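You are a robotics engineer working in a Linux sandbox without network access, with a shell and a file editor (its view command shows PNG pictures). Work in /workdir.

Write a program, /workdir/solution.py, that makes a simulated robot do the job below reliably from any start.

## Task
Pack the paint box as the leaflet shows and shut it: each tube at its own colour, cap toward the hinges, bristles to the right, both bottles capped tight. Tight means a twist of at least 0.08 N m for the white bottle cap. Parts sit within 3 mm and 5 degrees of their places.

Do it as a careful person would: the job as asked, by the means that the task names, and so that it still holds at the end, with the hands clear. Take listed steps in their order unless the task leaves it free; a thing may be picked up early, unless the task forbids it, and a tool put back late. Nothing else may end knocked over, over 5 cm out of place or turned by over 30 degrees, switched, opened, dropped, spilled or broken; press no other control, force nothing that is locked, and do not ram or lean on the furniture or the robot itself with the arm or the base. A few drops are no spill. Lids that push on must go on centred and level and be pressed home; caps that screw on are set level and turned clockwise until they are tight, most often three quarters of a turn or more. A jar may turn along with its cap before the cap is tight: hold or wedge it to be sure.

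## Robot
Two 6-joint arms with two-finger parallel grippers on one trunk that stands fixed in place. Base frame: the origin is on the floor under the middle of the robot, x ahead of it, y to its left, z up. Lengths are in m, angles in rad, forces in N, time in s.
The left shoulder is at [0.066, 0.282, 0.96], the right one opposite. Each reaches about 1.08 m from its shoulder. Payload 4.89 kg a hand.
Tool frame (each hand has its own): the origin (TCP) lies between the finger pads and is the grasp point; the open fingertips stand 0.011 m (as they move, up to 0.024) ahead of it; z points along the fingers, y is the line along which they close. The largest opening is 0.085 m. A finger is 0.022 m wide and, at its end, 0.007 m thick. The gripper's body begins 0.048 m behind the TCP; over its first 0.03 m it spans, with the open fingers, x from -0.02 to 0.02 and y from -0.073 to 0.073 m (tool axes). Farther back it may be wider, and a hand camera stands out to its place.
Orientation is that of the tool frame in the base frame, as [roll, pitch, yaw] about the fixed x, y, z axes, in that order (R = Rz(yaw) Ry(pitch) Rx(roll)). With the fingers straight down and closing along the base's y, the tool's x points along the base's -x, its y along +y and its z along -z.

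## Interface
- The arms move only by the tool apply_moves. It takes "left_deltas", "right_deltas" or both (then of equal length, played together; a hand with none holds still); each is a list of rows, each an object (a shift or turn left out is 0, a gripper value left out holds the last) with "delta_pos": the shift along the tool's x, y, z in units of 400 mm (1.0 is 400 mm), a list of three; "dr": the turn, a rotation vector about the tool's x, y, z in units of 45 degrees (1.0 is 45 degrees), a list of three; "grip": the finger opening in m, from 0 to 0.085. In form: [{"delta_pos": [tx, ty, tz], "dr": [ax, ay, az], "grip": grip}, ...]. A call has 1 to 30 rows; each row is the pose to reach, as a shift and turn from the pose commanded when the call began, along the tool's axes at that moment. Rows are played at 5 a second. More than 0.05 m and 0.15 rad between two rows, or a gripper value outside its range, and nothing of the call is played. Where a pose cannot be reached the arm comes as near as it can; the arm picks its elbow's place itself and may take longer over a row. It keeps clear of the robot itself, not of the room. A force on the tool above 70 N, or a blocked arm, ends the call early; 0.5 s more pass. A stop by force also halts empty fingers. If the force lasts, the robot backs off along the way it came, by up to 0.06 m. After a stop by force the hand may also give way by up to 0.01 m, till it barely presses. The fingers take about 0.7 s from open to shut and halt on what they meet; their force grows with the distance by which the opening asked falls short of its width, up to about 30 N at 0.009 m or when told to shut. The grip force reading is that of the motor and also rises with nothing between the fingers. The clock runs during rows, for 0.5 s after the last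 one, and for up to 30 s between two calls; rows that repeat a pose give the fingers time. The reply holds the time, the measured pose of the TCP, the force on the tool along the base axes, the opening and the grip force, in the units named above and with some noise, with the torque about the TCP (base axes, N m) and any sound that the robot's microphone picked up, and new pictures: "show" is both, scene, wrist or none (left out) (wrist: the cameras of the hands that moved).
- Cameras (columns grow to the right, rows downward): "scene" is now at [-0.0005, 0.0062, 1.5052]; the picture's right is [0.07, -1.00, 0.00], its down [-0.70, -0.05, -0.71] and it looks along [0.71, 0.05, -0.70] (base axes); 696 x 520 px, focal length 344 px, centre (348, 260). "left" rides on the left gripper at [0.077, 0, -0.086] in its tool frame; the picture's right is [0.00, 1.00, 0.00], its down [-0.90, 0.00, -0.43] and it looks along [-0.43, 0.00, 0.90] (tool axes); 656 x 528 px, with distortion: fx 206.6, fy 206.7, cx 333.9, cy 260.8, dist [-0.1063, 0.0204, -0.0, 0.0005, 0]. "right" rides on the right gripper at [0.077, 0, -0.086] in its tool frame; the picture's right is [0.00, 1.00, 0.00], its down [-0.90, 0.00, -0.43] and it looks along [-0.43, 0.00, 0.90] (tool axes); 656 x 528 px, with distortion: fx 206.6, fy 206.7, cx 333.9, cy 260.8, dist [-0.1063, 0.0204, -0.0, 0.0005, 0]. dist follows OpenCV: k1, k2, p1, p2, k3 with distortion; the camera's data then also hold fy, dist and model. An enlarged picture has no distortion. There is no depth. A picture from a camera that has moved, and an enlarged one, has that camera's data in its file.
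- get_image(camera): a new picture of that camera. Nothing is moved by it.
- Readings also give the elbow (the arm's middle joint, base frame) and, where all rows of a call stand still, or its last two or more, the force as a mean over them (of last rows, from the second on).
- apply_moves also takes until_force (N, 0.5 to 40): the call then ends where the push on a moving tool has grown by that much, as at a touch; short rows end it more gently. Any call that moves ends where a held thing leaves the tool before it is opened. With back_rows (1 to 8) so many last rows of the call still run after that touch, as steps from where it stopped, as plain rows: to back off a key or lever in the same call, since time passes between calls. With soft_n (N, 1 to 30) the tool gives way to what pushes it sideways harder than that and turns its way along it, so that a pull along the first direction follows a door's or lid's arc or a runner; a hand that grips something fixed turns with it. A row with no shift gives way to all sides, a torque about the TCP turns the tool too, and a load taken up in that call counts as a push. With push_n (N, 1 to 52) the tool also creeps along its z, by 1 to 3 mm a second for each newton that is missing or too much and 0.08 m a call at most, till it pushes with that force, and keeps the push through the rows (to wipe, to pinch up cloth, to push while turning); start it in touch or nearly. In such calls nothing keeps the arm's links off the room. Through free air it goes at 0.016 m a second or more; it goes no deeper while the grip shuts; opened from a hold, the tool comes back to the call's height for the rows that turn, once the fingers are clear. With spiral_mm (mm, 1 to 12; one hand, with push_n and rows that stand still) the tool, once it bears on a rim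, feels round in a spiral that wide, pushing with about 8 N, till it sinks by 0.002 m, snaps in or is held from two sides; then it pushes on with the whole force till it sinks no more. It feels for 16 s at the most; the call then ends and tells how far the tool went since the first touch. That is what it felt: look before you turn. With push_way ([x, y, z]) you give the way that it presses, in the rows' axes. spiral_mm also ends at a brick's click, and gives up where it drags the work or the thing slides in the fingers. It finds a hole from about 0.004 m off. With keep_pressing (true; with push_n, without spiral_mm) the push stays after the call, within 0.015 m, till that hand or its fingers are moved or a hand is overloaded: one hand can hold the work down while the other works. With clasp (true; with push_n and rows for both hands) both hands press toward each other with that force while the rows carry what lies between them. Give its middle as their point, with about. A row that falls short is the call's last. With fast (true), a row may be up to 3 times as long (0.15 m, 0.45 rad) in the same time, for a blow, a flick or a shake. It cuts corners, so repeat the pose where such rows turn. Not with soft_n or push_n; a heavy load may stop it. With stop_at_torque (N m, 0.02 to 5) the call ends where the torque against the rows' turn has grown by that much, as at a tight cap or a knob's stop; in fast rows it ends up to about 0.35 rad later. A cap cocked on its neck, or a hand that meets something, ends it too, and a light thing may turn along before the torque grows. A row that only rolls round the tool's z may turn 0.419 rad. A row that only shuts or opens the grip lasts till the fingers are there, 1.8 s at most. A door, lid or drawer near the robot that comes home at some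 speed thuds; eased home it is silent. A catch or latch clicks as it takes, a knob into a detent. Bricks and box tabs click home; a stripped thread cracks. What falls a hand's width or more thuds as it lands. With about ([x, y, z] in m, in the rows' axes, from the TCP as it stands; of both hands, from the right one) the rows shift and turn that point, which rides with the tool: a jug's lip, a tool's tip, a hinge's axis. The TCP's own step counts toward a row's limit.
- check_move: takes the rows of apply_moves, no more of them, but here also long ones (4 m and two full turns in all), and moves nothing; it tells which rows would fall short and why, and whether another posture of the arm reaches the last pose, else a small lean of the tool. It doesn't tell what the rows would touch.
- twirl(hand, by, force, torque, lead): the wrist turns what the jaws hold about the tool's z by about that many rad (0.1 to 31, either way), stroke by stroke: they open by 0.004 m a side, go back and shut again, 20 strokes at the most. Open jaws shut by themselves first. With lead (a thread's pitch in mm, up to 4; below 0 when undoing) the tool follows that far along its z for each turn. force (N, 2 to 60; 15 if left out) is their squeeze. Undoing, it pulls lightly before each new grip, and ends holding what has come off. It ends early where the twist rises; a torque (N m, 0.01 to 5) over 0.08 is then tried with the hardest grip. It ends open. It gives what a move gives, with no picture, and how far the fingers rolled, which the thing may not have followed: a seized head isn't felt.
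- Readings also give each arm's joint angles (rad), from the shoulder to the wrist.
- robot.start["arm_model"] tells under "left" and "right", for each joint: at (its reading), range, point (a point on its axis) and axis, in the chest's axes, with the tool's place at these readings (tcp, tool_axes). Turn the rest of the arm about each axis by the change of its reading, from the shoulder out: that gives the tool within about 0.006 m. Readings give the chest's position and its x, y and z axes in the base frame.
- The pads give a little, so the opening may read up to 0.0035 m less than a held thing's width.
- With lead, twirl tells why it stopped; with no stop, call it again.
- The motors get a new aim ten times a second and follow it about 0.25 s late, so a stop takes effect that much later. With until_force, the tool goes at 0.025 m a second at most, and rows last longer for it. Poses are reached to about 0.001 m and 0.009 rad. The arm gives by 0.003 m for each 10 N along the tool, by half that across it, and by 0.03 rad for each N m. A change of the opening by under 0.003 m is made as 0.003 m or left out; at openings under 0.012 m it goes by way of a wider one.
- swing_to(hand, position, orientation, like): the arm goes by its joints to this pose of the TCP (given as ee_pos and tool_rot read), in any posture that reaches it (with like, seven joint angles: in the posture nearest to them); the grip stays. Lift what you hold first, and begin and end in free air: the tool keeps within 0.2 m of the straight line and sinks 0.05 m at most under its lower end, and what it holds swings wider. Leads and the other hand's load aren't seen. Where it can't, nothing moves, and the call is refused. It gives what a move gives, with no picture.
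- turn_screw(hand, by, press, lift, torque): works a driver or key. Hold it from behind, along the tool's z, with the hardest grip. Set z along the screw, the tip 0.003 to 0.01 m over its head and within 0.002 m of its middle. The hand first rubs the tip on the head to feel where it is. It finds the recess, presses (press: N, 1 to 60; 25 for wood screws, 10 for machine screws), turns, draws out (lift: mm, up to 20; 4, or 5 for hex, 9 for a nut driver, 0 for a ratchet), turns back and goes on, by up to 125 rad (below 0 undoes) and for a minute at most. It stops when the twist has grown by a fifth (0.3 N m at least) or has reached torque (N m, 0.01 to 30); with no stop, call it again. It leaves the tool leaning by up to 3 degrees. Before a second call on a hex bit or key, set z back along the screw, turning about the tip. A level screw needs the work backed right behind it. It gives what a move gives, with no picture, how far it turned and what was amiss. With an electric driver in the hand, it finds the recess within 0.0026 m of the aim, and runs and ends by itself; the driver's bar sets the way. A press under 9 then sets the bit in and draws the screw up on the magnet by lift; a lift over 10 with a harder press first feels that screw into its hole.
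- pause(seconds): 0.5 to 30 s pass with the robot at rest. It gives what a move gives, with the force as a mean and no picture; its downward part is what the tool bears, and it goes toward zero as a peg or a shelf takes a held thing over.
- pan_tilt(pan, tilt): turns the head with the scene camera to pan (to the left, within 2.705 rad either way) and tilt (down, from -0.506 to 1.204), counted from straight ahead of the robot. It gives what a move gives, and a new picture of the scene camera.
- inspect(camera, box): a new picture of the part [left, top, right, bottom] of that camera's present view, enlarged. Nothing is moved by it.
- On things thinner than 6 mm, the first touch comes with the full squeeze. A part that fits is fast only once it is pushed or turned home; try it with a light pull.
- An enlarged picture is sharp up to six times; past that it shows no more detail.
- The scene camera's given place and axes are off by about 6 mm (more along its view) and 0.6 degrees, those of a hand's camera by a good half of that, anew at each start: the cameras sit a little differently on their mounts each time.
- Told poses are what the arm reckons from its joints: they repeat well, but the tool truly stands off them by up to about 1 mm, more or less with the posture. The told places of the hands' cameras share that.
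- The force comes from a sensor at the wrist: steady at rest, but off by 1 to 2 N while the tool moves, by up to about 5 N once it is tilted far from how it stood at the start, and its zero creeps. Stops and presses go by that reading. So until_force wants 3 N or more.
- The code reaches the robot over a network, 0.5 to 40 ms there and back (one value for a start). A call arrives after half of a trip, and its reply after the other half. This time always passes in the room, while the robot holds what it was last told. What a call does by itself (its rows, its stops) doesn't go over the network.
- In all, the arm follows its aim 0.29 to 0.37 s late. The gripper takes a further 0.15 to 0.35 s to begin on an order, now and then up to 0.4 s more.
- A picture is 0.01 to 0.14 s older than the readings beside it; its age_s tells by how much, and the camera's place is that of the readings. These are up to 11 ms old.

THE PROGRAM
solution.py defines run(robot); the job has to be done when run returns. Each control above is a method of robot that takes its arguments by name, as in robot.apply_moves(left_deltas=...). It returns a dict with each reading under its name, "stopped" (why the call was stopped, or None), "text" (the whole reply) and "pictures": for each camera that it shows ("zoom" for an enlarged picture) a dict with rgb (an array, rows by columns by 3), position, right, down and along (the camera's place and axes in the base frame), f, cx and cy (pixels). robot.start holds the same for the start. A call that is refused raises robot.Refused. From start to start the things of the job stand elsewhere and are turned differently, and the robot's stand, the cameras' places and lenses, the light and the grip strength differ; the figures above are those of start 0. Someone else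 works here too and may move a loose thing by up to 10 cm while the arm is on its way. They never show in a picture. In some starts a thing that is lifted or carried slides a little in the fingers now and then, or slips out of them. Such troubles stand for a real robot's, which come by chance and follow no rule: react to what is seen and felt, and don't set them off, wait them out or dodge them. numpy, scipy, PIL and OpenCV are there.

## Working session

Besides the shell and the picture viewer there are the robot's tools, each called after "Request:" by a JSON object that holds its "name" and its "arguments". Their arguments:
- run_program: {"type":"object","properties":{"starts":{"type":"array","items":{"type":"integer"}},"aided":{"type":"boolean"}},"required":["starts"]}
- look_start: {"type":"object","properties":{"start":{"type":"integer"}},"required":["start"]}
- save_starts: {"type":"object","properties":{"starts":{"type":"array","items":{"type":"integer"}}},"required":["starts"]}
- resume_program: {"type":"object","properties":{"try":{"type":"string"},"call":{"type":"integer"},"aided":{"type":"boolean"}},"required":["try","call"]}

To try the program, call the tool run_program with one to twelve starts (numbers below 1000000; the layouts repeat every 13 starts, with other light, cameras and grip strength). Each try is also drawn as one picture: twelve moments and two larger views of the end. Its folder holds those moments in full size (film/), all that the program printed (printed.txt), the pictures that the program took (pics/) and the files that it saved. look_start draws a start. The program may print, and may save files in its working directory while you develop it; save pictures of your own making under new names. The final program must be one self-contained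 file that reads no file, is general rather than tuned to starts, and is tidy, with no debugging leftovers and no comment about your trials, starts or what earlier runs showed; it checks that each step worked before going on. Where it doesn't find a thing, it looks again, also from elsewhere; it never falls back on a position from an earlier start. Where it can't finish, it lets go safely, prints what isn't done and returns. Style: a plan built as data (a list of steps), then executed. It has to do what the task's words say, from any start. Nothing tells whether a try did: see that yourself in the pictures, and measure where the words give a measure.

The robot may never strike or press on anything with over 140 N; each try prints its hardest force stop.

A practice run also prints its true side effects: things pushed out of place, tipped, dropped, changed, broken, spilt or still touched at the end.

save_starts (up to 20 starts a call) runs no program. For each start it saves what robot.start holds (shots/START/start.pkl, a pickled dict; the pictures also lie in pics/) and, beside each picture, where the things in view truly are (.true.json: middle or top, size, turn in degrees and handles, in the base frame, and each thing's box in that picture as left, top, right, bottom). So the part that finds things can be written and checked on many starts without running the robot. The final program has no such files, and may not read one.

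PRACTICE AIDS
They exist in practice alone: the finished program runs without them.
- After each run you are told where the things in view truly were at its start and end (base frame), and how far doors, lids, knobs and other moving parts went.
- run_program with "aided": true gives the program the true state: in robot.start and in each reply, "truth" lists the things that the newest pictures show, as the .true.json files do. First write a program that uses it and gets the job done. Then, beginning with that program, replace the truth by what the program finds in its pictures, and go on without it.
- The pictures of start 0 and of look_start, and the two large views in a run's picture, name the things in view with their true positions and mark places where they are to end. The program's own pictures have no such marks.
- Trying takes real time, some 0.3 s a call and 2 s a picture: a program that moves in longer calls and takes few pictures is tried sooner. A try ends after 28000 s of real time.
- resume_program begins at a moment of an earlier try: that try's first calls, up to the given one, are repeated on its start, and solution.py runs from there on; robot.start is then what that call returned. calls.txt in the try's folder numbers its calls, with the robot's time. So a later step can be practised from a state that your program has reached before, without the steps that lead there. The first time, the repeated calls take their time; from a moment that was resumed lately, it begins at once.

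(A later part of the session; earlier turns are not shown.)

```bash
cd /workdir && wc -l src/*.py && cat src/80_plan.py
```

```text
   160 src/10_geom.py
    90 src/20_hand.py
   169 src/25_shapes.py
   282 src/30_vision.py
   173 src/35_search.py
    40 src/40_kin.py
   154 src/50_arm.py
   309 src/55_scene.py
   259 src/60_plan.py
   166 src/70_skills.py
   270 src/72_handling.py
   171 src/75_closing.py
    41 src/80_plan.py
  2284 total


# ---------------------------------------------------------------------------------- the job

def plan(scene):
    """The leaflet's steps, each as its words, the skill that does it and that skill's arguments."""
    # By a wall, a tube is turned a little about its tail to make room for the finger.
    tube_releases = [(-0.77 * yaw, z, yaw) for yaw in (0, -1, 1) for z in (3, 3.8, 5)]
    return [
        ('find the box and the parts', Packer.find_everything),
        ('turn the box to face the robot', Packer.face_box),
        *[(f'lay the {tube.name} in its slot', Packer.pack, tube, Seat((x, 46.3, 12.3), 6, RESTING_TUBE, tube_releases))
          for tube, x in zip(scene.tubes.values(), SLOTS)],
        ('check the tubes', Packer.check, scene.tubes.values()),
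        ('lay the keeper bar over the tubes', Packer.pack, scene.bar, Seat((0, BAR_NOTCH, 29.3), 15.7)),
        ('slide the divider in', Packer.pack, scene.divider, Seat((DIVIDER_GROOVE, SOCKET_ROW, 21), 32, off=(2.4, 6, 2.4))),
        ('stand the dipper in its socket', Packer.pack, scene.dipper, Seat((SOCKETS[0], SOCKET_ROW, 21), 12)),
        *[('stand a bottle in its socket', Packer.pack, bottle, Seat((x, SOCKET_ROW, 31), 12))
          for bottle, x in zip(scene.bottles, SOCKETS[1:])],
        *[('screw a cap on tight', Packer.screw_on, cap, x) for cap, x in zip(scene.caps, SOCKETS[1:])],
        *[('lay a brush in the racks', Packer.pack, brush, Seat((-74, y, 30.3), 8, releases=[(0, z, 0) for z in (0.5, 3, 5, 7, 8)]))
          for brush, y in zip(scene.brushes, NOTCHES)],
        ('check what lies under the lid', Packer.check, [scene.bar, scene.divider, scene.dipper, *scene.brushes]),
        ('shut the lid', Packer.shut_lid),
    ]


def run(robot):
    packer = Packer(robot)
    steps = plan(packer.scene)
    try:
        while steps:
            _, skill, *arguments = steps[0]
            skill(packer, *arguments)
            steps.pop(0)
    except Trouble as trouble:
        print(f'Stopped, as {trouble}. Not done:', '; '.join(words for words, *_ in steps))
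    try:
        packer.stand_back()
    except Trouble as trouble:
        print(f'Could not stand back, as {trouble}.')
```

```bash
cd /workdir && cat src/70_skills.py
```

```text
# ---------------------------------------------------------------------------------- looking

# Rounds of places from which the left and the right hand look over the table: x, y, z and lean in degrees.
LOOKOUTS = [(((0.82, 0.33, 1.06, 10), (0.78, 0.10, 1.06, 10)), ((0.78, -0.12, 1.06, 10), (0.82, -0.38, 1.06, 10))),
            (((0.62, 0.33, 1.03, 0), (0.58, 0.08, 1.03, 0)), ((0.58, -0.10, 1.03, 0), (0.62, -0.38, 1.03, 0))),
            (((0.93, 0.38, 1.06, 15), (0.90, 0.12, 1.08, 15)), ((0.90, -0.14, 1.08, 15), (0.93, -0.42, 1.06, 15)))]


class Watcher:
    """The robot at the bench: it moves its hands about and keeps track of where things are."""

    def __init__(self, robot):
        self.rig, self.scene, self.surveyed = Rig(robot), Scene(), False

    def way(self, arm, goal, opening=None):
        if self.scene.bench is None:
            return [shift(z=max(0.0, goal[2, 3] - arm.aim[2, 3])) @ arm.aim, goal]
        return clear_way(arm, goal, self.scene.things(arm.held) + [arm.other.hand()], max(arm.width, opening or 0))

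    def go(self, arm, goal, opening=None):
        arm.move(*self.way(arm, goal, opening), grip=opening)
        if arm.held:
            arm.held.pose = arm.pose @ arm.in_hand

    def park(self, arm):
        if max(gap(arm.aim, PARKING[arm.name])) > 0.02:
            self.go(arm, PARKING[arm.name], None if arm.held else arm.width)
        if not arm.held and arm.width < OPEN - 5 * MM:
            arm.jaws(OPEN)

    def travel(self, arm, goal, opening=None):
        """Bring a hand to a pose by a clear way, after getting the other one out of the way if it is empty."""
        if not arm.other.held:
            self.park(arm.other)
        self.go(arm, goal, opening)

    def reachable(self, arm, poses, opening):
        """Those of the poses at which a hand has room, with the other one parked if it is empty."""
        things, other = self.scene.things() if self.scene.bench is not None else [], arm.other
        if other.held:
            poses = [T for T in poses if links_room(arm, T, [], other.aim) > ARMS_APART and hand_room(T, opening, [other.hand()]) > 0.015]
        return [T for T in poses if arm.spare(T) > 0.006 and hand_room(T, opening, things) > 0.008
                and links_room(arm, T, things, PARKING[other.name]) > 0.006]

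    def overview(self, arm, lookouts):
        """Pictures of this arm's half of the table."""
        views = []
        places = [tool_pose((x, y, z), lean=(0, -lean * DEG)) for x, y, z, lean in lookouts[self.rig.arms.index(arm)]]
        for T in self.reachable(arm, places, OPEN):
            self.travel(arm, T, OPEN)
            x, y = T[:2, 3]
            views.append(arm.look(np.array([(x - 0.22, y - 0.25, MAT_TOP), (x - 0.22, y + 0.25, MAT_TOP), (x + 0.32, y, MAT_TOP)])))
        return views

    def survey(self, lookouts):
        """Find the table, the bench, the box and the parts, and how each camera shows grey and sits on its hand."""
        scene, sights = self.scene, []
        for arm in self.rig.arms:
            views = self.overview(arm, lookouts)
            if not views:
                raise Trouble(f'the {arm.name} hand has no place to look from')
            arm.grey = grey_of(views)
            for view in views:
                view.grey = arm.grey
            pads = arm.look(apply(arm.pose, pad_shape(round(arm.width / MM, 1)).corners), 0.006)
            pads.screens = []
            sights.append((arm, views, pads))
        everything = [view for _, views, _ in sights for view in views]
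        scene.find_box(everything)
        for arm, views, pads in sights:
            arm.mount = calibrate(views, pads, scene.box)
        scene.find_bench(everything)
        scene.find_table(everything)
        if not scene.refit_box(everything):
            raise Trouble('the box is not clearly seen')
        scene.refit_lid(everything)
        if abs(heading(inv(scene.bench) @ scene.box)) > 90 * DEG:
            everything += [view for arm in self.rig.arms[::-1] for view in self.overview(arm, LOOKOUTS[1])]
        scene.find_parts(everything)
        self.surveyed = True

    def look_round(self, lookouts=LOOKOUTS[0]):
        """Look over the whole table again for the box and for the parts that are missing."""
        for arm in self.rig.arms:
            if arm.held:
                self.park(arm)
        views = [view for arm in self.rig.arms if not arm.held for view in self.overview(arm, lookouts)]
        self.scene.follow_box(views)
        self.scene.find_parts(views)

    def look_about(self, place, radius=0.15):
        """Pictures of a piece of the table from up to three sides."""
        arm = max(self.rig.arms, key=lambda arm: arm.spare(tool_pose((*place[:2], 0.9))))
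        foot, views = np.r_[np.clip(place[0], 0.6, 1.05), place[1], MAT_TOP], []
        for yaw in (-55, 0, 55):
            poses = [pose(foot) @ turn('z', yaw * DEG) @ tool_pose((-back, 0, height), lean=(0, -back * 2))
                     for height in (0.15, 0.2, 0.29) for back in (0, 0.05, 0.12)]
            for T in self.reachable(arm, poses, OPEN)[:1]:
                self.travel(arm, T, OPEN)
                views.append(arm.look(foot + ring(2, 0, radius, sides=8)))
        if not views:
            raise Trouble('there is no place to look from')
        return views

    def look_for(self, part):
        """Seek a part close round where it was last, in the box, and then all over the table, each time from elsewhere."""
        lookouts, close = LOOKOUTS[part.searches % 3], part.last_seen is not None and part.searches % 3 == 0
        part.searches += 1
        for T in (part.last_seen, self.scene.box) if close else ():
            if part.pose is None:
                views = self.look_about(T[:3, 3], max(0.15, 0.1 + part.kind.radius))
                self.scene.refit_box(views)
                self.scene.find_near(views, part, T[:3, 3])
        if part.pose is None:
            self.scene.mirages += [(part.kind, part.last_seen)] * (part.last_seen is not None)
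            self.look_round(lookouts)

    def sight(self, arm, part, hover, opening):
        """Look at a part from beside a hover pose and from that pose; it is lost unless it is about where it was."""
        views = []
        aside = [shift(z=up) @ hover @ shift(y=side) for up, far in ((0.02, 0.06), (0.05, 0.06), (0.06, 0.02), (0, 0.03))
                 for side in sorted((far, -far), key=lambda side: gap(arm.aim, hover @ shift(y=side))[0])]
        for T in self.reachable(arm, aside, opening)[:1] + [hover]:
            self.travel(arm, T, opening)
            views.append(arm.look(part.corners(), 0.012))
        if self.scene.in_box(part.pose):
            self.scene.refit_box(views)
        mark, T = self.scene.settled(views, part, part.pose)
        if mark < SEEN:
            part.lose()
            raise Trouble(f'the {part.name} is not where it was')
        part.pose, part.sightings, part.searches = T, part.sightings + 1, 0

    def side_view(self, arm, target):
        """The other hand's picture of a load over its target, with that camera's place set right by the box."""
        scene = self.scene
        view = arm.other.look(np.vstack([arm.held.corners(), apply(scene.box, BOX.shape.corners)]))
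        views, facing = [view.among(scene.case()[1:] + scene.loose())], pose(scene.box[:3, 3], view.camera[:3, :3])
        seen = fit(views, BOX.shape, likeliest(views, BOX.shape, scene.box, facing, [12 * MM, 12 * MM, 0, 0, 0, 0]), FAR_OFF, 3 * MM)
        view.camera = shift(*(target - seen @ inv(scene.box) @ target)[:3, 3]) @ view.camera
        return view

    def check_load(self, arm, views):
        """Find from pictures how a part now sits in the fingers."""
        part, pads = arm.held, arm.pose @ shift(z=tip_ahead(arm.width) - 4 * MM)
        views = self.scene.clear_views(views, part)

        def best_of(T, spans, doubt):
            T = likeliest(views, part.shape, T, pads, spans)
            T = likeliest(views, part.shape, T, pads, np.divide(spans, 6))
            T = fit(views, part.shape, T, doubt, 1.5 * MM, pads[:3, :3])
            return support(views, part.shape, T), T

        kept = best_of(part.pose, [2 * MM, 0, 0, 0, 0, 0], GRIPPED)
        others = [best_of(part.pose, [9 * MM, 0, 9 * MM, 0, 18 * DEG, 0], SLID)]
        if max(kept[0], others[0][0]) < 1.25 * SEEN:
            others.append(best_of(part.pose, [20 * MM, 0, 14 * MM, 0, 60 * DEG, 0], SLID))
        if part.kind is BAR:
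            others += [best_of(kept[1] @ shift(x * MM), [4 * MM, 0, 0, 0, 0, 0], GRIPPED) for x in (-24, -16, -8, 8, 16, 24)]
        slid = max(others, key=lambda pair: pair[0])
        mark, T = kept if kept[0] > 0.88 * slid[0] else slid
        if mark < SEEN:
            raise Trouble(f'the {part.name} is not seen in the fingers')
        part.pose, arm.in_hand = T, inv(arm.pose) @ T
```

```bash
cd /workdir && cat src/72_handling.py src/75_closing.py
```

```text
# ---------------------------------------------------------------------------------- taking and putting

# The fingers close under a tube's width in small steps, until the force in N is just enough to carry it level.
TUBE_SQUEEZES, TUBE_FORCE = np.arange(0.7, 2.3, 0.25) * MM, 2.0
WIGGLE = [(x * size * MM, y * size * MM) for size in (1.4, 2.8) for x, y in ((0, 1), (0, -1), (1, 0), (-1, 0))]


class Seat:
    """A part's place in the box (in mm), how deep it is let in there, and how far off it may seem to sit.

    Each release is a shift to the right and upward (in mm) and a turn (in degrees) at which it may be let go.
    """

    def __init__(self, place, depth, resting=LEVEL, releases=((0, 0.3, 0),), off=2.4, askew=4 * DEG):
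        self.place, self.resting, self.releases = shift(*np.array(place) * MM), resting, releases
        self.pose, self.depth, self.off, self.askew = self.place @ resting, depth * MM, np.array(off) * MM, askew

    def stations(self, box):
        return [Station(box @ self.place @ shift(x * MM, 0, z * MM) @ turn('z', yaw * DEG) @ self.resting,
                        abs(yaw) + 0.4 * z, final=True) for x, z, yaw in self.releases]

    def takes(self, box, kind, T):
        """Whether a thing at this pose sits in the seat."""
        seated = box @ self.pose
        if kind.round:
            askew = np.arccos(np.clip(seated[:3, 2] @ T[:3, 2], -1, 1))
        else:
            trust = np.where(np.arange(3) == kind.axis, 0.5, 1.0)
            askew = min(np.linalg.norm(six_of(inv(seated @ twin) @ T)[3:] * trust) for twin in kind.twins)
        x, y, z = (inv(seated) @ T)[:3, 3] / self.off
        return np.linalg.norm([x, y, max(z, -z / 2)]) < 1 and askew < self.askew


class Handler(Watcher):
    """The robot at the bench, as it moves parts."""

    def close_on(self, part, hold):
        """Close the fingers on a part; tells whether they have it. A tube dents, so it gets only a light squeeze."""
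        arm = hold.arm
        if part.kind is not TUBE:
            arm.jaws(hold.grip.width - 9 * MM)
            return -3 * MM < arm.width - hold.grip.width < 2.5 * MM
        points = apply(inv(hold.tool) @ part.pose, part.shape.points)
        width = np.ptp(points[(np.abs(points[:, 0]) < PAD[0][0] * MM) & (points[:, 2] < tip_ahead(hold.grip.width)), 1])
        for squeeze in TUBE_SQUEEZES:
            arm.jaws(width - squeeze)
            if arm.squeeze() > TUBE_FORCE:
                return True
            arm.jaws(hold.opening)
        return False

    def grasp(self, part, hold):
        """Feel down round a part and take hold of it."""
        arm = hold.arm
        arm.steer(hold.backed(0.028), 0.7 * MM)
        if arm.feel(hold.tool, 5) > 2 * MM:
            arm.move(hold.backed())
            raise Trouble(f'the fingers met something on their way to the {part.name}')
        if not self.close_on(part, hold):
            self.release(hold)
            raise Trouble(f'the fingers did not close on the {part.name}')
        arm.held, arm.held_width, arm.mishaps = part, arm.width, 0
        arm.in_hand = hold.grip.centred(inv(arm.pose) @ part.pose)
        if part.kind is BAR:
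            # The bar rolls till two sides lie on the pads, and the opening tells which two those are.
            roll = turn('x', np.arctan2(arm.in_hand[1, 2], arm.in_hand[1, 1]))
            arm.in_hand = arm.in_hand @ roll @ (LEVEL if arm.width < 13 * MM else ROLLED)

    def release(self, hold):
        arm = hold.arm
        arm.jaws(hold.opening)
        arm.held, hold.tool = None, arm.aim
        arm.move(hold.backed())

    def take(self, part, hold):
        """Close a hand on a part, unless a close look shows that it may need another grip; tells whether it did."""
        thought = part.pose
        leeway = 2.5 if hold.cost > POOR_HOLD and not part.sightings else 8 if part.sightings < 3 else 20
        self.sight(hold.arm, part, hold.backed(), hold.opening)
        seen = min((part.pose @ twin for twin in part.kind.twins), key=lambda T: gap(T, thought)[1])
        off, askew = gap(thought, seen)
        part.pose, hold.tool = seen, seen @ inv(thought) @ hold.tool
        if max(off / MM, askew / DEG) > leeway or hand_room(hold.tool, hold.opening, self.scene.things(part)) < -0.3 * MM:
            return False
        self.grasp(part, hold)
        part.sightings = 0
        return True

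    def hand_over(self, part, giving, taking):
        self.travel(giving.arm, giving.tool)
        if self.take(part, taking):
            self.release(giving)
            self.park(giving.arm)
        giving.arm.in_hand = inv(giving.arm.pose) @ part.pose

    def set_down(self, part, hold):
        arm = hold.arm
        self.travel(arm, shift(z=HOVER) @ hold.tool)
        arm.feel(shift(z=-2 * MM) @ hold.tool, step=0.002)
        part.pose = self.scene.squared(part.kind, hold.part_pose)
        self.release(hold)

    def line_up(self, part, hold, height):
        """Look at the load and the box, and bring the load over its place; tells whether it sat as was thought."""
        arm, scene = hold.arm, self.scene
        seated, part.pose = inv(scene.box) @ hold.part_pose, arm.pose @ arm.in_hand
        view = arm.look(np.vstack([part.corners(), part.corners(hold.part_pose)]), 0.012)
        if not scene.refit_box([view]):
            self.look_round()
            return False
        hold.part_pose, part.pose = scene.box @ seated, arm.pose @ arm.in_hand
        self.check_load(arm, [view, self.side_view(arm, hold.part_pose)])
        tool = hold.part_pose @ inv(arm.in_hand)
        off, askew = gap(tool, hold.tool)
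        if off > 3 * MM or askew > 3 * DEG:
            return False
        hold.tool = tool
        arm.steer(shift(z=height) @ tool, 0.25 * MM if arm.aim[2, 3] < tool[2, 3] + height + 3 * MM else 1)
        return True

    def work_in(self, hold):
        """Press a load lightly on the rim that has stopped it, and shift it about; tells whether it sank in."""
        arm = hold.arm
        for offset in WIGGLE:
            aside, height = self.scene.box[:3, :2] @ offset, arm.pose[2, 3]
            arm.press(shift(*aside) @ hold.tool, 5)
            if arm.pose[2, 3] < height - 1.2 * MM:
                tool = shift(*aside * 0.5) @ hold.tool
                arm.move(shift(z=max(0.0, arm.pose[2, 3] - tool[2, 3])) @ tool)
                if arm.pose[2, 3] < tool[2, 3] + 1 * MM or arm.feel(tool, 6, 0.0015) < 2 * MM:
                    return True
        return False

    def insert(self, part, hold, seat):
        """Let a part into its place, let go of it and see how it sits."""
        arm, scene, entry = hold.arm, self.scene, seat.depth + 3 * MM
        self.travel(arm, shift(z=HOVER) @ hold.tool)
        if not (self.line_up(part, hold, entry) and self.line_up(part, hold, entry)):
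            return
        if arm.feel(hold.tool, step=0.0015) > 2 * MM and not self.work_in(hold):
            arm.move(shift(z=HOVER) @ hold.tool)
            raise Trouble(f'the {part.name} did not go in')
        self.release(hold)
        part.pose = scene.box @ seat.pose
        view = arm.look(part.corners(), 0.015)
        scene.refit_box([view])
        if not self.shows_seated([view], part):
            self.sight(arm, part, hold.backed(), hold.opening)

    def drag(self, part, arm, tool, step):
        """Set the shut fingertips lightly on a part and draw it along."""
        thought = part.pose
        self.sight(arm, part, shift(z=HOVER) @ tool, 0)
        if gap(thought, part.pose)[0] < 5 * MM:
            part.tried.append(tool)
            arm.move(shift(z=0.012) @ tool)
            arm.feel(shift(z=-0.015) @ tool, 3, 0.002)
            arm.press(shift(*step) @ tool, 3)
            arm.move(shift(z=HOVER) @ arm.aim)
            part.pose = shift(*step) @ part.pose
            self.sight(arm, part, arm.aim, 0)

    def advance(self, part, goals, seat=None):
        """Make the next move that brings a part nearer to one of its goals."""
        if self.holder(part) and self.holder(part).mishaps > 1:
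            self.give_up(part)
            if part.pose is None:
                return None
        route = Route(self.scene, self.rig.arms, part, goals)
        holds = route.holds()
        if not holds:
            drag = not self.holder(part) and route.drag()
            if drag:
                return self.drag(part, *drag)
            self.give_up(part)
            raise Trouble(f'there is no way to move the {part.name}')
        hold = holds[0]
        part.tried.append(hold.tool)
        if hold.arm.held is not part:
            if self.take(part, hold):
                hold.arm.move(shift(z=HOVER) @ hold.arm.aim)
        elif hold.station.airborne:
            self.hand_over(part, *holds[:2])
        elif hold.station.final and seat:
            self.insert(part, hold, seat)
        else:
            self.set_down(part, hold)
        part.tried.pop()

    def give_up(self, part):
        """Put a part down wherever there is room, if a hand has it, and forget where it is."""
        for arm in self.rig.arms:
            if arm.held is part:
                route = Route(self.scene, [arm], part)
                holds = route.to_free_spot()
                if holds:
                    self.set_down(part, holds[0])
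        if not self.holder(part):
            part.lose()

    def holder(self, part):
        return next((arm for arm in self.rig.arms if arm.held is part), None)

    def recover(self, trouble):
        """After a mishap, find out what the hands still hold, and lift those that are close to things."""
        print(trouble)
        self.rig.call('pause', seconds=1)
        for arm in self.rig.arms:
            arm.mishaps += 1
            if arm.lost_load():
                part, arm.held = arm.held, None
                if not self.holder(part):
                    part.pose = arm.pose @ arm.in_hand
                    part.lose()
            if self.scene.bench is not None and hand_room(arm.pose, arm.width, self.scene.things(arm.held)) < 0.008:
                arm.play(arm.path(shift(z=HOVER) @ arm.aim))

    def persist(self, done, attempt, tries, failure):
        """Make attempts until something is done, recovering from each mishap."""
        for _ in range(tries):
            if done():
                return
            try:
                attempt()
            except Trouble as trouble:
                self.recover(trouble)
        if not done():
            raise Trouble(failure)

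    def is_seated(self, part, seat):
        return part.pose is not None and not self.holder(part) and seat.takes(self.scene.box, part.kind, part.pose)

    def shows_seated(self, views, part):
        """Whether pictures show a part in its seat."""
        scene = self.scene
        views = scene.clear_views(views, part)
        part.pose = scene.nearby(views, part, scene.box @ part.seat.pose, RESTING)
        return scene.grade(views, part, part.pose) > SEEN and self.is_seated(part, part.seat)

    def pack(self, part, seat):
        def attempt():
            self.scene.need_open_lid()
            if part.pose is None:
                self.look_for(part)
            else:
                self.advance(part, seat.stations(self.scene.box), seat)

        part.seat = seat
        self.persist(lambda: self.is_seated(part, seat), attempt, 24, f'the {part.name} is not in its place')

    def check(self, parts):
        """Look into the box, look closer at the parts that seem to have shifted, and put back those that have."""
        scene, unchecked = self.scene, list(parts)

        def attempt():
            views = self.look_about(scene.box[:3, 3])
            scene.refit_box(views)
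            for part in [part for part in unchecked if not self.shows_seated(views, part)]:
                closer = self.look_about(part.pose[:3, 3], part.kind.radius)
                scene.refit_box(closer)
                mark, part.pose = scene.settled(closer, part, part.pose)
                if mark < SEEN:
                    part.lose()
            unchecked.clear()

        self.persist(lambda: not unchecked, attempt, 3, 'the inside of the box is not seen')
        for part in parts:
            self.pack(part, part.seat)


# ---------------------------------------------------------------------------------- the box, the caps and the lid

BOX_GRIP = tool_pose((0.130, SOCKET_ROW * MM, 0.0105), 90 * DEG)
BOX_PIVOT, BOX_HOME, BOX_BACKS = -0.03, 0.015, (0.072, 0.06, 0.05)
CAP_GRIP = tool_pose((0, 0, tip_ahead(0.025) - 4.5 * MM), 90 * DEG)
CAP_LOOSE, CAP_TIGHT, CAP_TORQUE = 57, 52, 0.14


def lag_of_box(arm, block_width, way):
    """How the box lags behind the hand that turns it one way, told by how far it has prised the fingers apart."""
    angles, pivot = np.arange(25) * DEG, shift(*BOX_GRIP[:3, 3])
    twist = np.interp(arm.width, (block_width + 0.022 * np.sin(angles)) / np.cos(angles), angles)
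    return pivot @ turn('z', -way * twist) @ inv(pivot)


class Packer(Handler):
    """The robot at the bench, with all that the job asks of it."""

    def find_everything(self):
        rounds, self.surveyed = iter(LOOKOUTS), False
        self.persist(lambda: self.surveyed, lambda: self.survey(next(rounds)), len(LOOKOUTS), 'the things are not in sight')

    def carrier(self, boxes):
        """An arm and its grip that can slide the box through these poses, or None."""
        scene, boxes = self.scene, np.array([self.scene.box, *boxes])
        for lean, arm, way in itertools.product(sorted(range(-12, 13, 2), key=abs), self.rig.arms, (0, np.pi)):
            grip = BOX_GRIP @ turn('y', lean * DEG) @ shift(z=-tip_ahead(0.06)) @ turn('z', way)
            spare, rolls, _ = arm.linkage.solve(boxes @ grip)
            if spare.min() > 0.008 and np.abs(np.diff(rolls)).max() < 1 and all(
                    links_room(arm, box @ grip, scene.furniture() + scene.case(box), PARKING[arm.other.name]) > 0 for box in boxes):
                return arm, grip
        return None

    def slide_box(self, boxes):
        """Take the box by the block of its sockets and slide it through these poses."""
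        scene = self.scene
        if not self.carrier(boxes):
            raise Trouble('there is no way to slide the box')
        arm, grip = self.carrier(boxes)
        self.travel(arm, shift(z=HOVER) @ scene.box @ grip, 0.068)
        if not scene.refit_box([arm.look(apply(scene.box, [(0.06, -0.1, 0.04), (0.16, 0.05, 0.04), (0.16, -0.1, 0)]))]):
            return self.look_round()
        arm.steer(shift(z=0.035) @ scene.box @ grip, 0.7 * MM)
        if arm.feel(scene.box @ grip) > 2 * MM:
            raise Trouble('the fingers met something on their way to the box')
        arm.jaws(0.0)
        scene.move_box(levelled(scene.box, MAT_TOP))
        block_width, way = arm.width, np.sign(heading(inv(boxes[0]) @ boxes[:2][-1]))
        for box in boxes + boxes[-1:]:
            stopped = arm.play(arm.path(box @ inv(scene.box) @ arm.aim, step=0.008, swing=0.06))
            scene.move_box(levelled(arm.pose @ inv(grip) @ lag_of_box(arm, block_width, way), MAT_TOP))
            if stopped or gap(arm.aim, scene.box @ grip)[1] > 28 * DEG:
                break
        arm.play(arm.path(scene.box @ grip, swing=0.06))
        arm.jaws(0.068)
        arm.move(shift(z=HOVER) @ arm.aim)
        if not scene.refit_box(self.look_about(scene.box[:3, 3])):
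            self.look_round()

    def box_at(self, y, angle=0.0):
        """The box's pose on the middle line of the mat, turned by an angle from how it stands."""
        return pose(apply(self.scene.bench, (0, y, 0))) @ turn('z', heading(self.scene.box) + angle)

    def turn_box(self):
        """Clear one thing out of the box's way, or if nothing is in it, slide the box up to a quarter of the way round."""
        scene, ways = self.scene, []
        scene.need_open_lid()
        for part in scene.parts:
            if part.pose is None and part.searches < 3:
                return self.look_for(part)
        angle = heading(inv(scene.box) @ scene.bench)
        for sweep in (angle, angle - np.sign(angle) * 2 * np.pi):
            boxes = [self.box_at(np.interp(abs(sweep - part), (15 * DEG, 50 * DEG), (BOX_HOME, BOX_PIVOT)), part)
                     for part in np.linspace(0, sweep, 2 + int(abs(sweep) / (6 * DEG)))]
            stage = boxes[:len(boxes) // 2 + 1] if abs(sweep) > 120 * DEG else boxes
            if abs(sweep) < 215 * DEG and self.carrier(stage):
                swept = [thing for box in boxes for thing in scene.case(box)]
                blockers = [part for part in scene.parts if self.holder(part) or part.pose is not None
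                            and not scene.in_box(part.pose) and room(part.shape, part.pose, swept) < 5 * MM]
                ways.append((sorted(blockers, key=lambda part: not self.holder(part)), swept, stage))
        if not ways:
            raise Trouble('there is no way to turn the box')
        blockers, swept, stage = min(ways, key=lambda way: len(way[0]))
        if not blockers:
            return self.slide_box(stage)
        spots = Route(scene, self.rig.arms, blockers[0]).free_spots(swept)
        goals = [Station(spot.pose, spot.cost, final=True) for spot in spots]
        backs = [self.box_at(y) for y in BOX_BACKS if y > (inv(scene.bench) @ scene.box)[1, 3] + 0.012 and self.carrier([self.box_at(y)])]
        if backs and not Route(scene, self.rig.arms, blockers[0], goals).holds():
            self.slide_box(backs[:1])
        else:
            self.advance(blockers[0], goals)

    def face_box(self):
        """Turn the box round if need be, and then survey afresh, as its inside gives the cameras better marks."""
        def facing():
            return abs(heading(inv(self.scene.bench) @ self.scene.box)) < 25 * DEG

        if not facing():
            self.persist(facing, self.turn_box, 24, 'the box does not face the robot')
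            self.find_everything()

    def tighten(self, cap, seat):
        """Turn a cap that sits on its bottle until the twist is there; tells whether it went down and is tight."""
        scene = self.scene
        arm = max(self.rig.arms, key=lambda arm: arm.spare(scene.box @ seat.pose @ CAP_GRIP))
        self.travel(arm, shift(z=HOVER) @ scene.box @ seat.pose @ CAP_GRIP, 0.035)
        scene.refit_box([arm.look(cap.corners(), 0.03)])
        tool = levelled(scene.box @ seat.pose, cap.pose[2, 3]) @ CAP_GRIP
        arm.steer(shift(z=0.014) @ tool)
        if arm.feel(tool, step=0.003) > 2 * MM:
            raise Trouble('the fingers met something on their way to the cap')
        reply = arm.twirl(by=14, torque=CAP_TORQUE, lead=2.5)
        cap.pose = levelled(cap.pose, min(cap.pose[2, 3], arm.pose[2, 3] - CAP_GRIP[2, 3]))
        arm.jaws(0.035)
        arm.move(shift(z=HOVER) @ arm.aim)
        self.sight(arm, cap, shift(z=HOVER) @ tool, 0.035)
        return 'rose to the torque' in reply['text']

    def screw_on(self, cap, x):
        loose, tight = Seat((x, SOCKET_ROW, CAP_LOOSE), 6, askew=10 * DEG), Seat((x, SOCKET_ROW, CAP_TIGHT), 0)
        halfway, twists = Seat((x, SOCKET_ROW, (CAP_LOOSE + CAP_TIGHT) / 2), 0, askew=10 * DEG), [False]

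        def attempt():
            if not any(self.is_seated(cap, seat) for seat in (halfway, tight)):
                self.pack(cap, loose)
            twists.append(self.tighten(cap, loose))

        self.persist(lambda: twists[-1] and self.is_seated(cap, tight), attempt, 4, 'the cap is not tight')

    def at_tab(self, angle):
        """The tool's pose when its fingertips pinch the sides of the lid's tab, with the lid so far open."""
        box = self.scene.box
        pivot = apply(box @ hinged(angle), (0, -0.2165, 0.01425))
        return tool_pose(pivot, heading(box) + np.pi / 2, box[:2, 0] * 45 * DEG) @ shift(z=4 * MM - tip_ahead(0.04))

    def look_at_lid(self, arm):
        self.travel(arm, self.at_tab(self.scene.lid) @ shift(z=-0.06), 0.06)
        front = [(-0.08, -0.22, 0.03), (0.08, -0.22, -0.03), (0, -0.1, 0)]
        angles = (self.scene.lid, 0) if self.scene.lid < 80 * DEG else (self.scene.lid,)
        self.scene.refit_lid([arm.look(np.vstack([apply(self.scene.box @ hinged(angle), front) for angle in angles]))])

    def lower_lid(self):
        """Lead the lid down by its tab."""
        scene = self.scene
        arc = np.array([self.at_tab(angle) for angle in np.linspace(scene.lid, 0, 10)])
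        arm = max(self.rig.arms, key=lambda arm: arm.spare(arc).min())
        self.look_at_lid(arm)
        arm.steer(self.at_tab(scene.lid) @ shift(z=-0.02), 0.7 * MM)
        arm.feel(self.at_tab(scene.lid), 5)
        arm.jaws(0.034)
        if arm.width > 0.037:
            steps = np.r_[np.arange(scene.lid, 6 * DEG, -2.5 * DEG), np.arange(min(scene.lid, 6 * DEG), 0, -0.5 * DEG)]
            if not arm.play([self.at_tab(angle) for angle in steps[steps > 2 * DEG]]):
                arm.play([self.at_tab(angle) for angle in steps[steps <= 2 * DEG]] + [self.at_tab(0)], until_force=6)
            scene.lid = min(steps, key=lambda angle: gap(self.at_tab(angle), arm.pose)[0], default=0.0)
        arm.jaws(0.06)
        arm.move(arm.aim @ shift(z=-0.06))
        self.look_at_lid(arm)

    def shut_lid(self):
        self.persist(lambda: self.scene.lid < 1.2 * DEG, self.lower_lid, 3, 'the lid is not shut')

    def stand_back(self):
        """Put down what the hands hold and take them clear of the bench."""
        for arm in self.rig.arms:
            self.persist(lambda: not arm.held, lambda: self.give_up(arm.held), 3, f'the {arm.name} hand is not empty')
        for arm in self.rig.arms:
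            self.persist(lambda: gap(arm.aim, PARKING[arm.name])[0] < 0.02, lambda: self.park(arm), 3, f'the {arm.name} hand is not clear')
```

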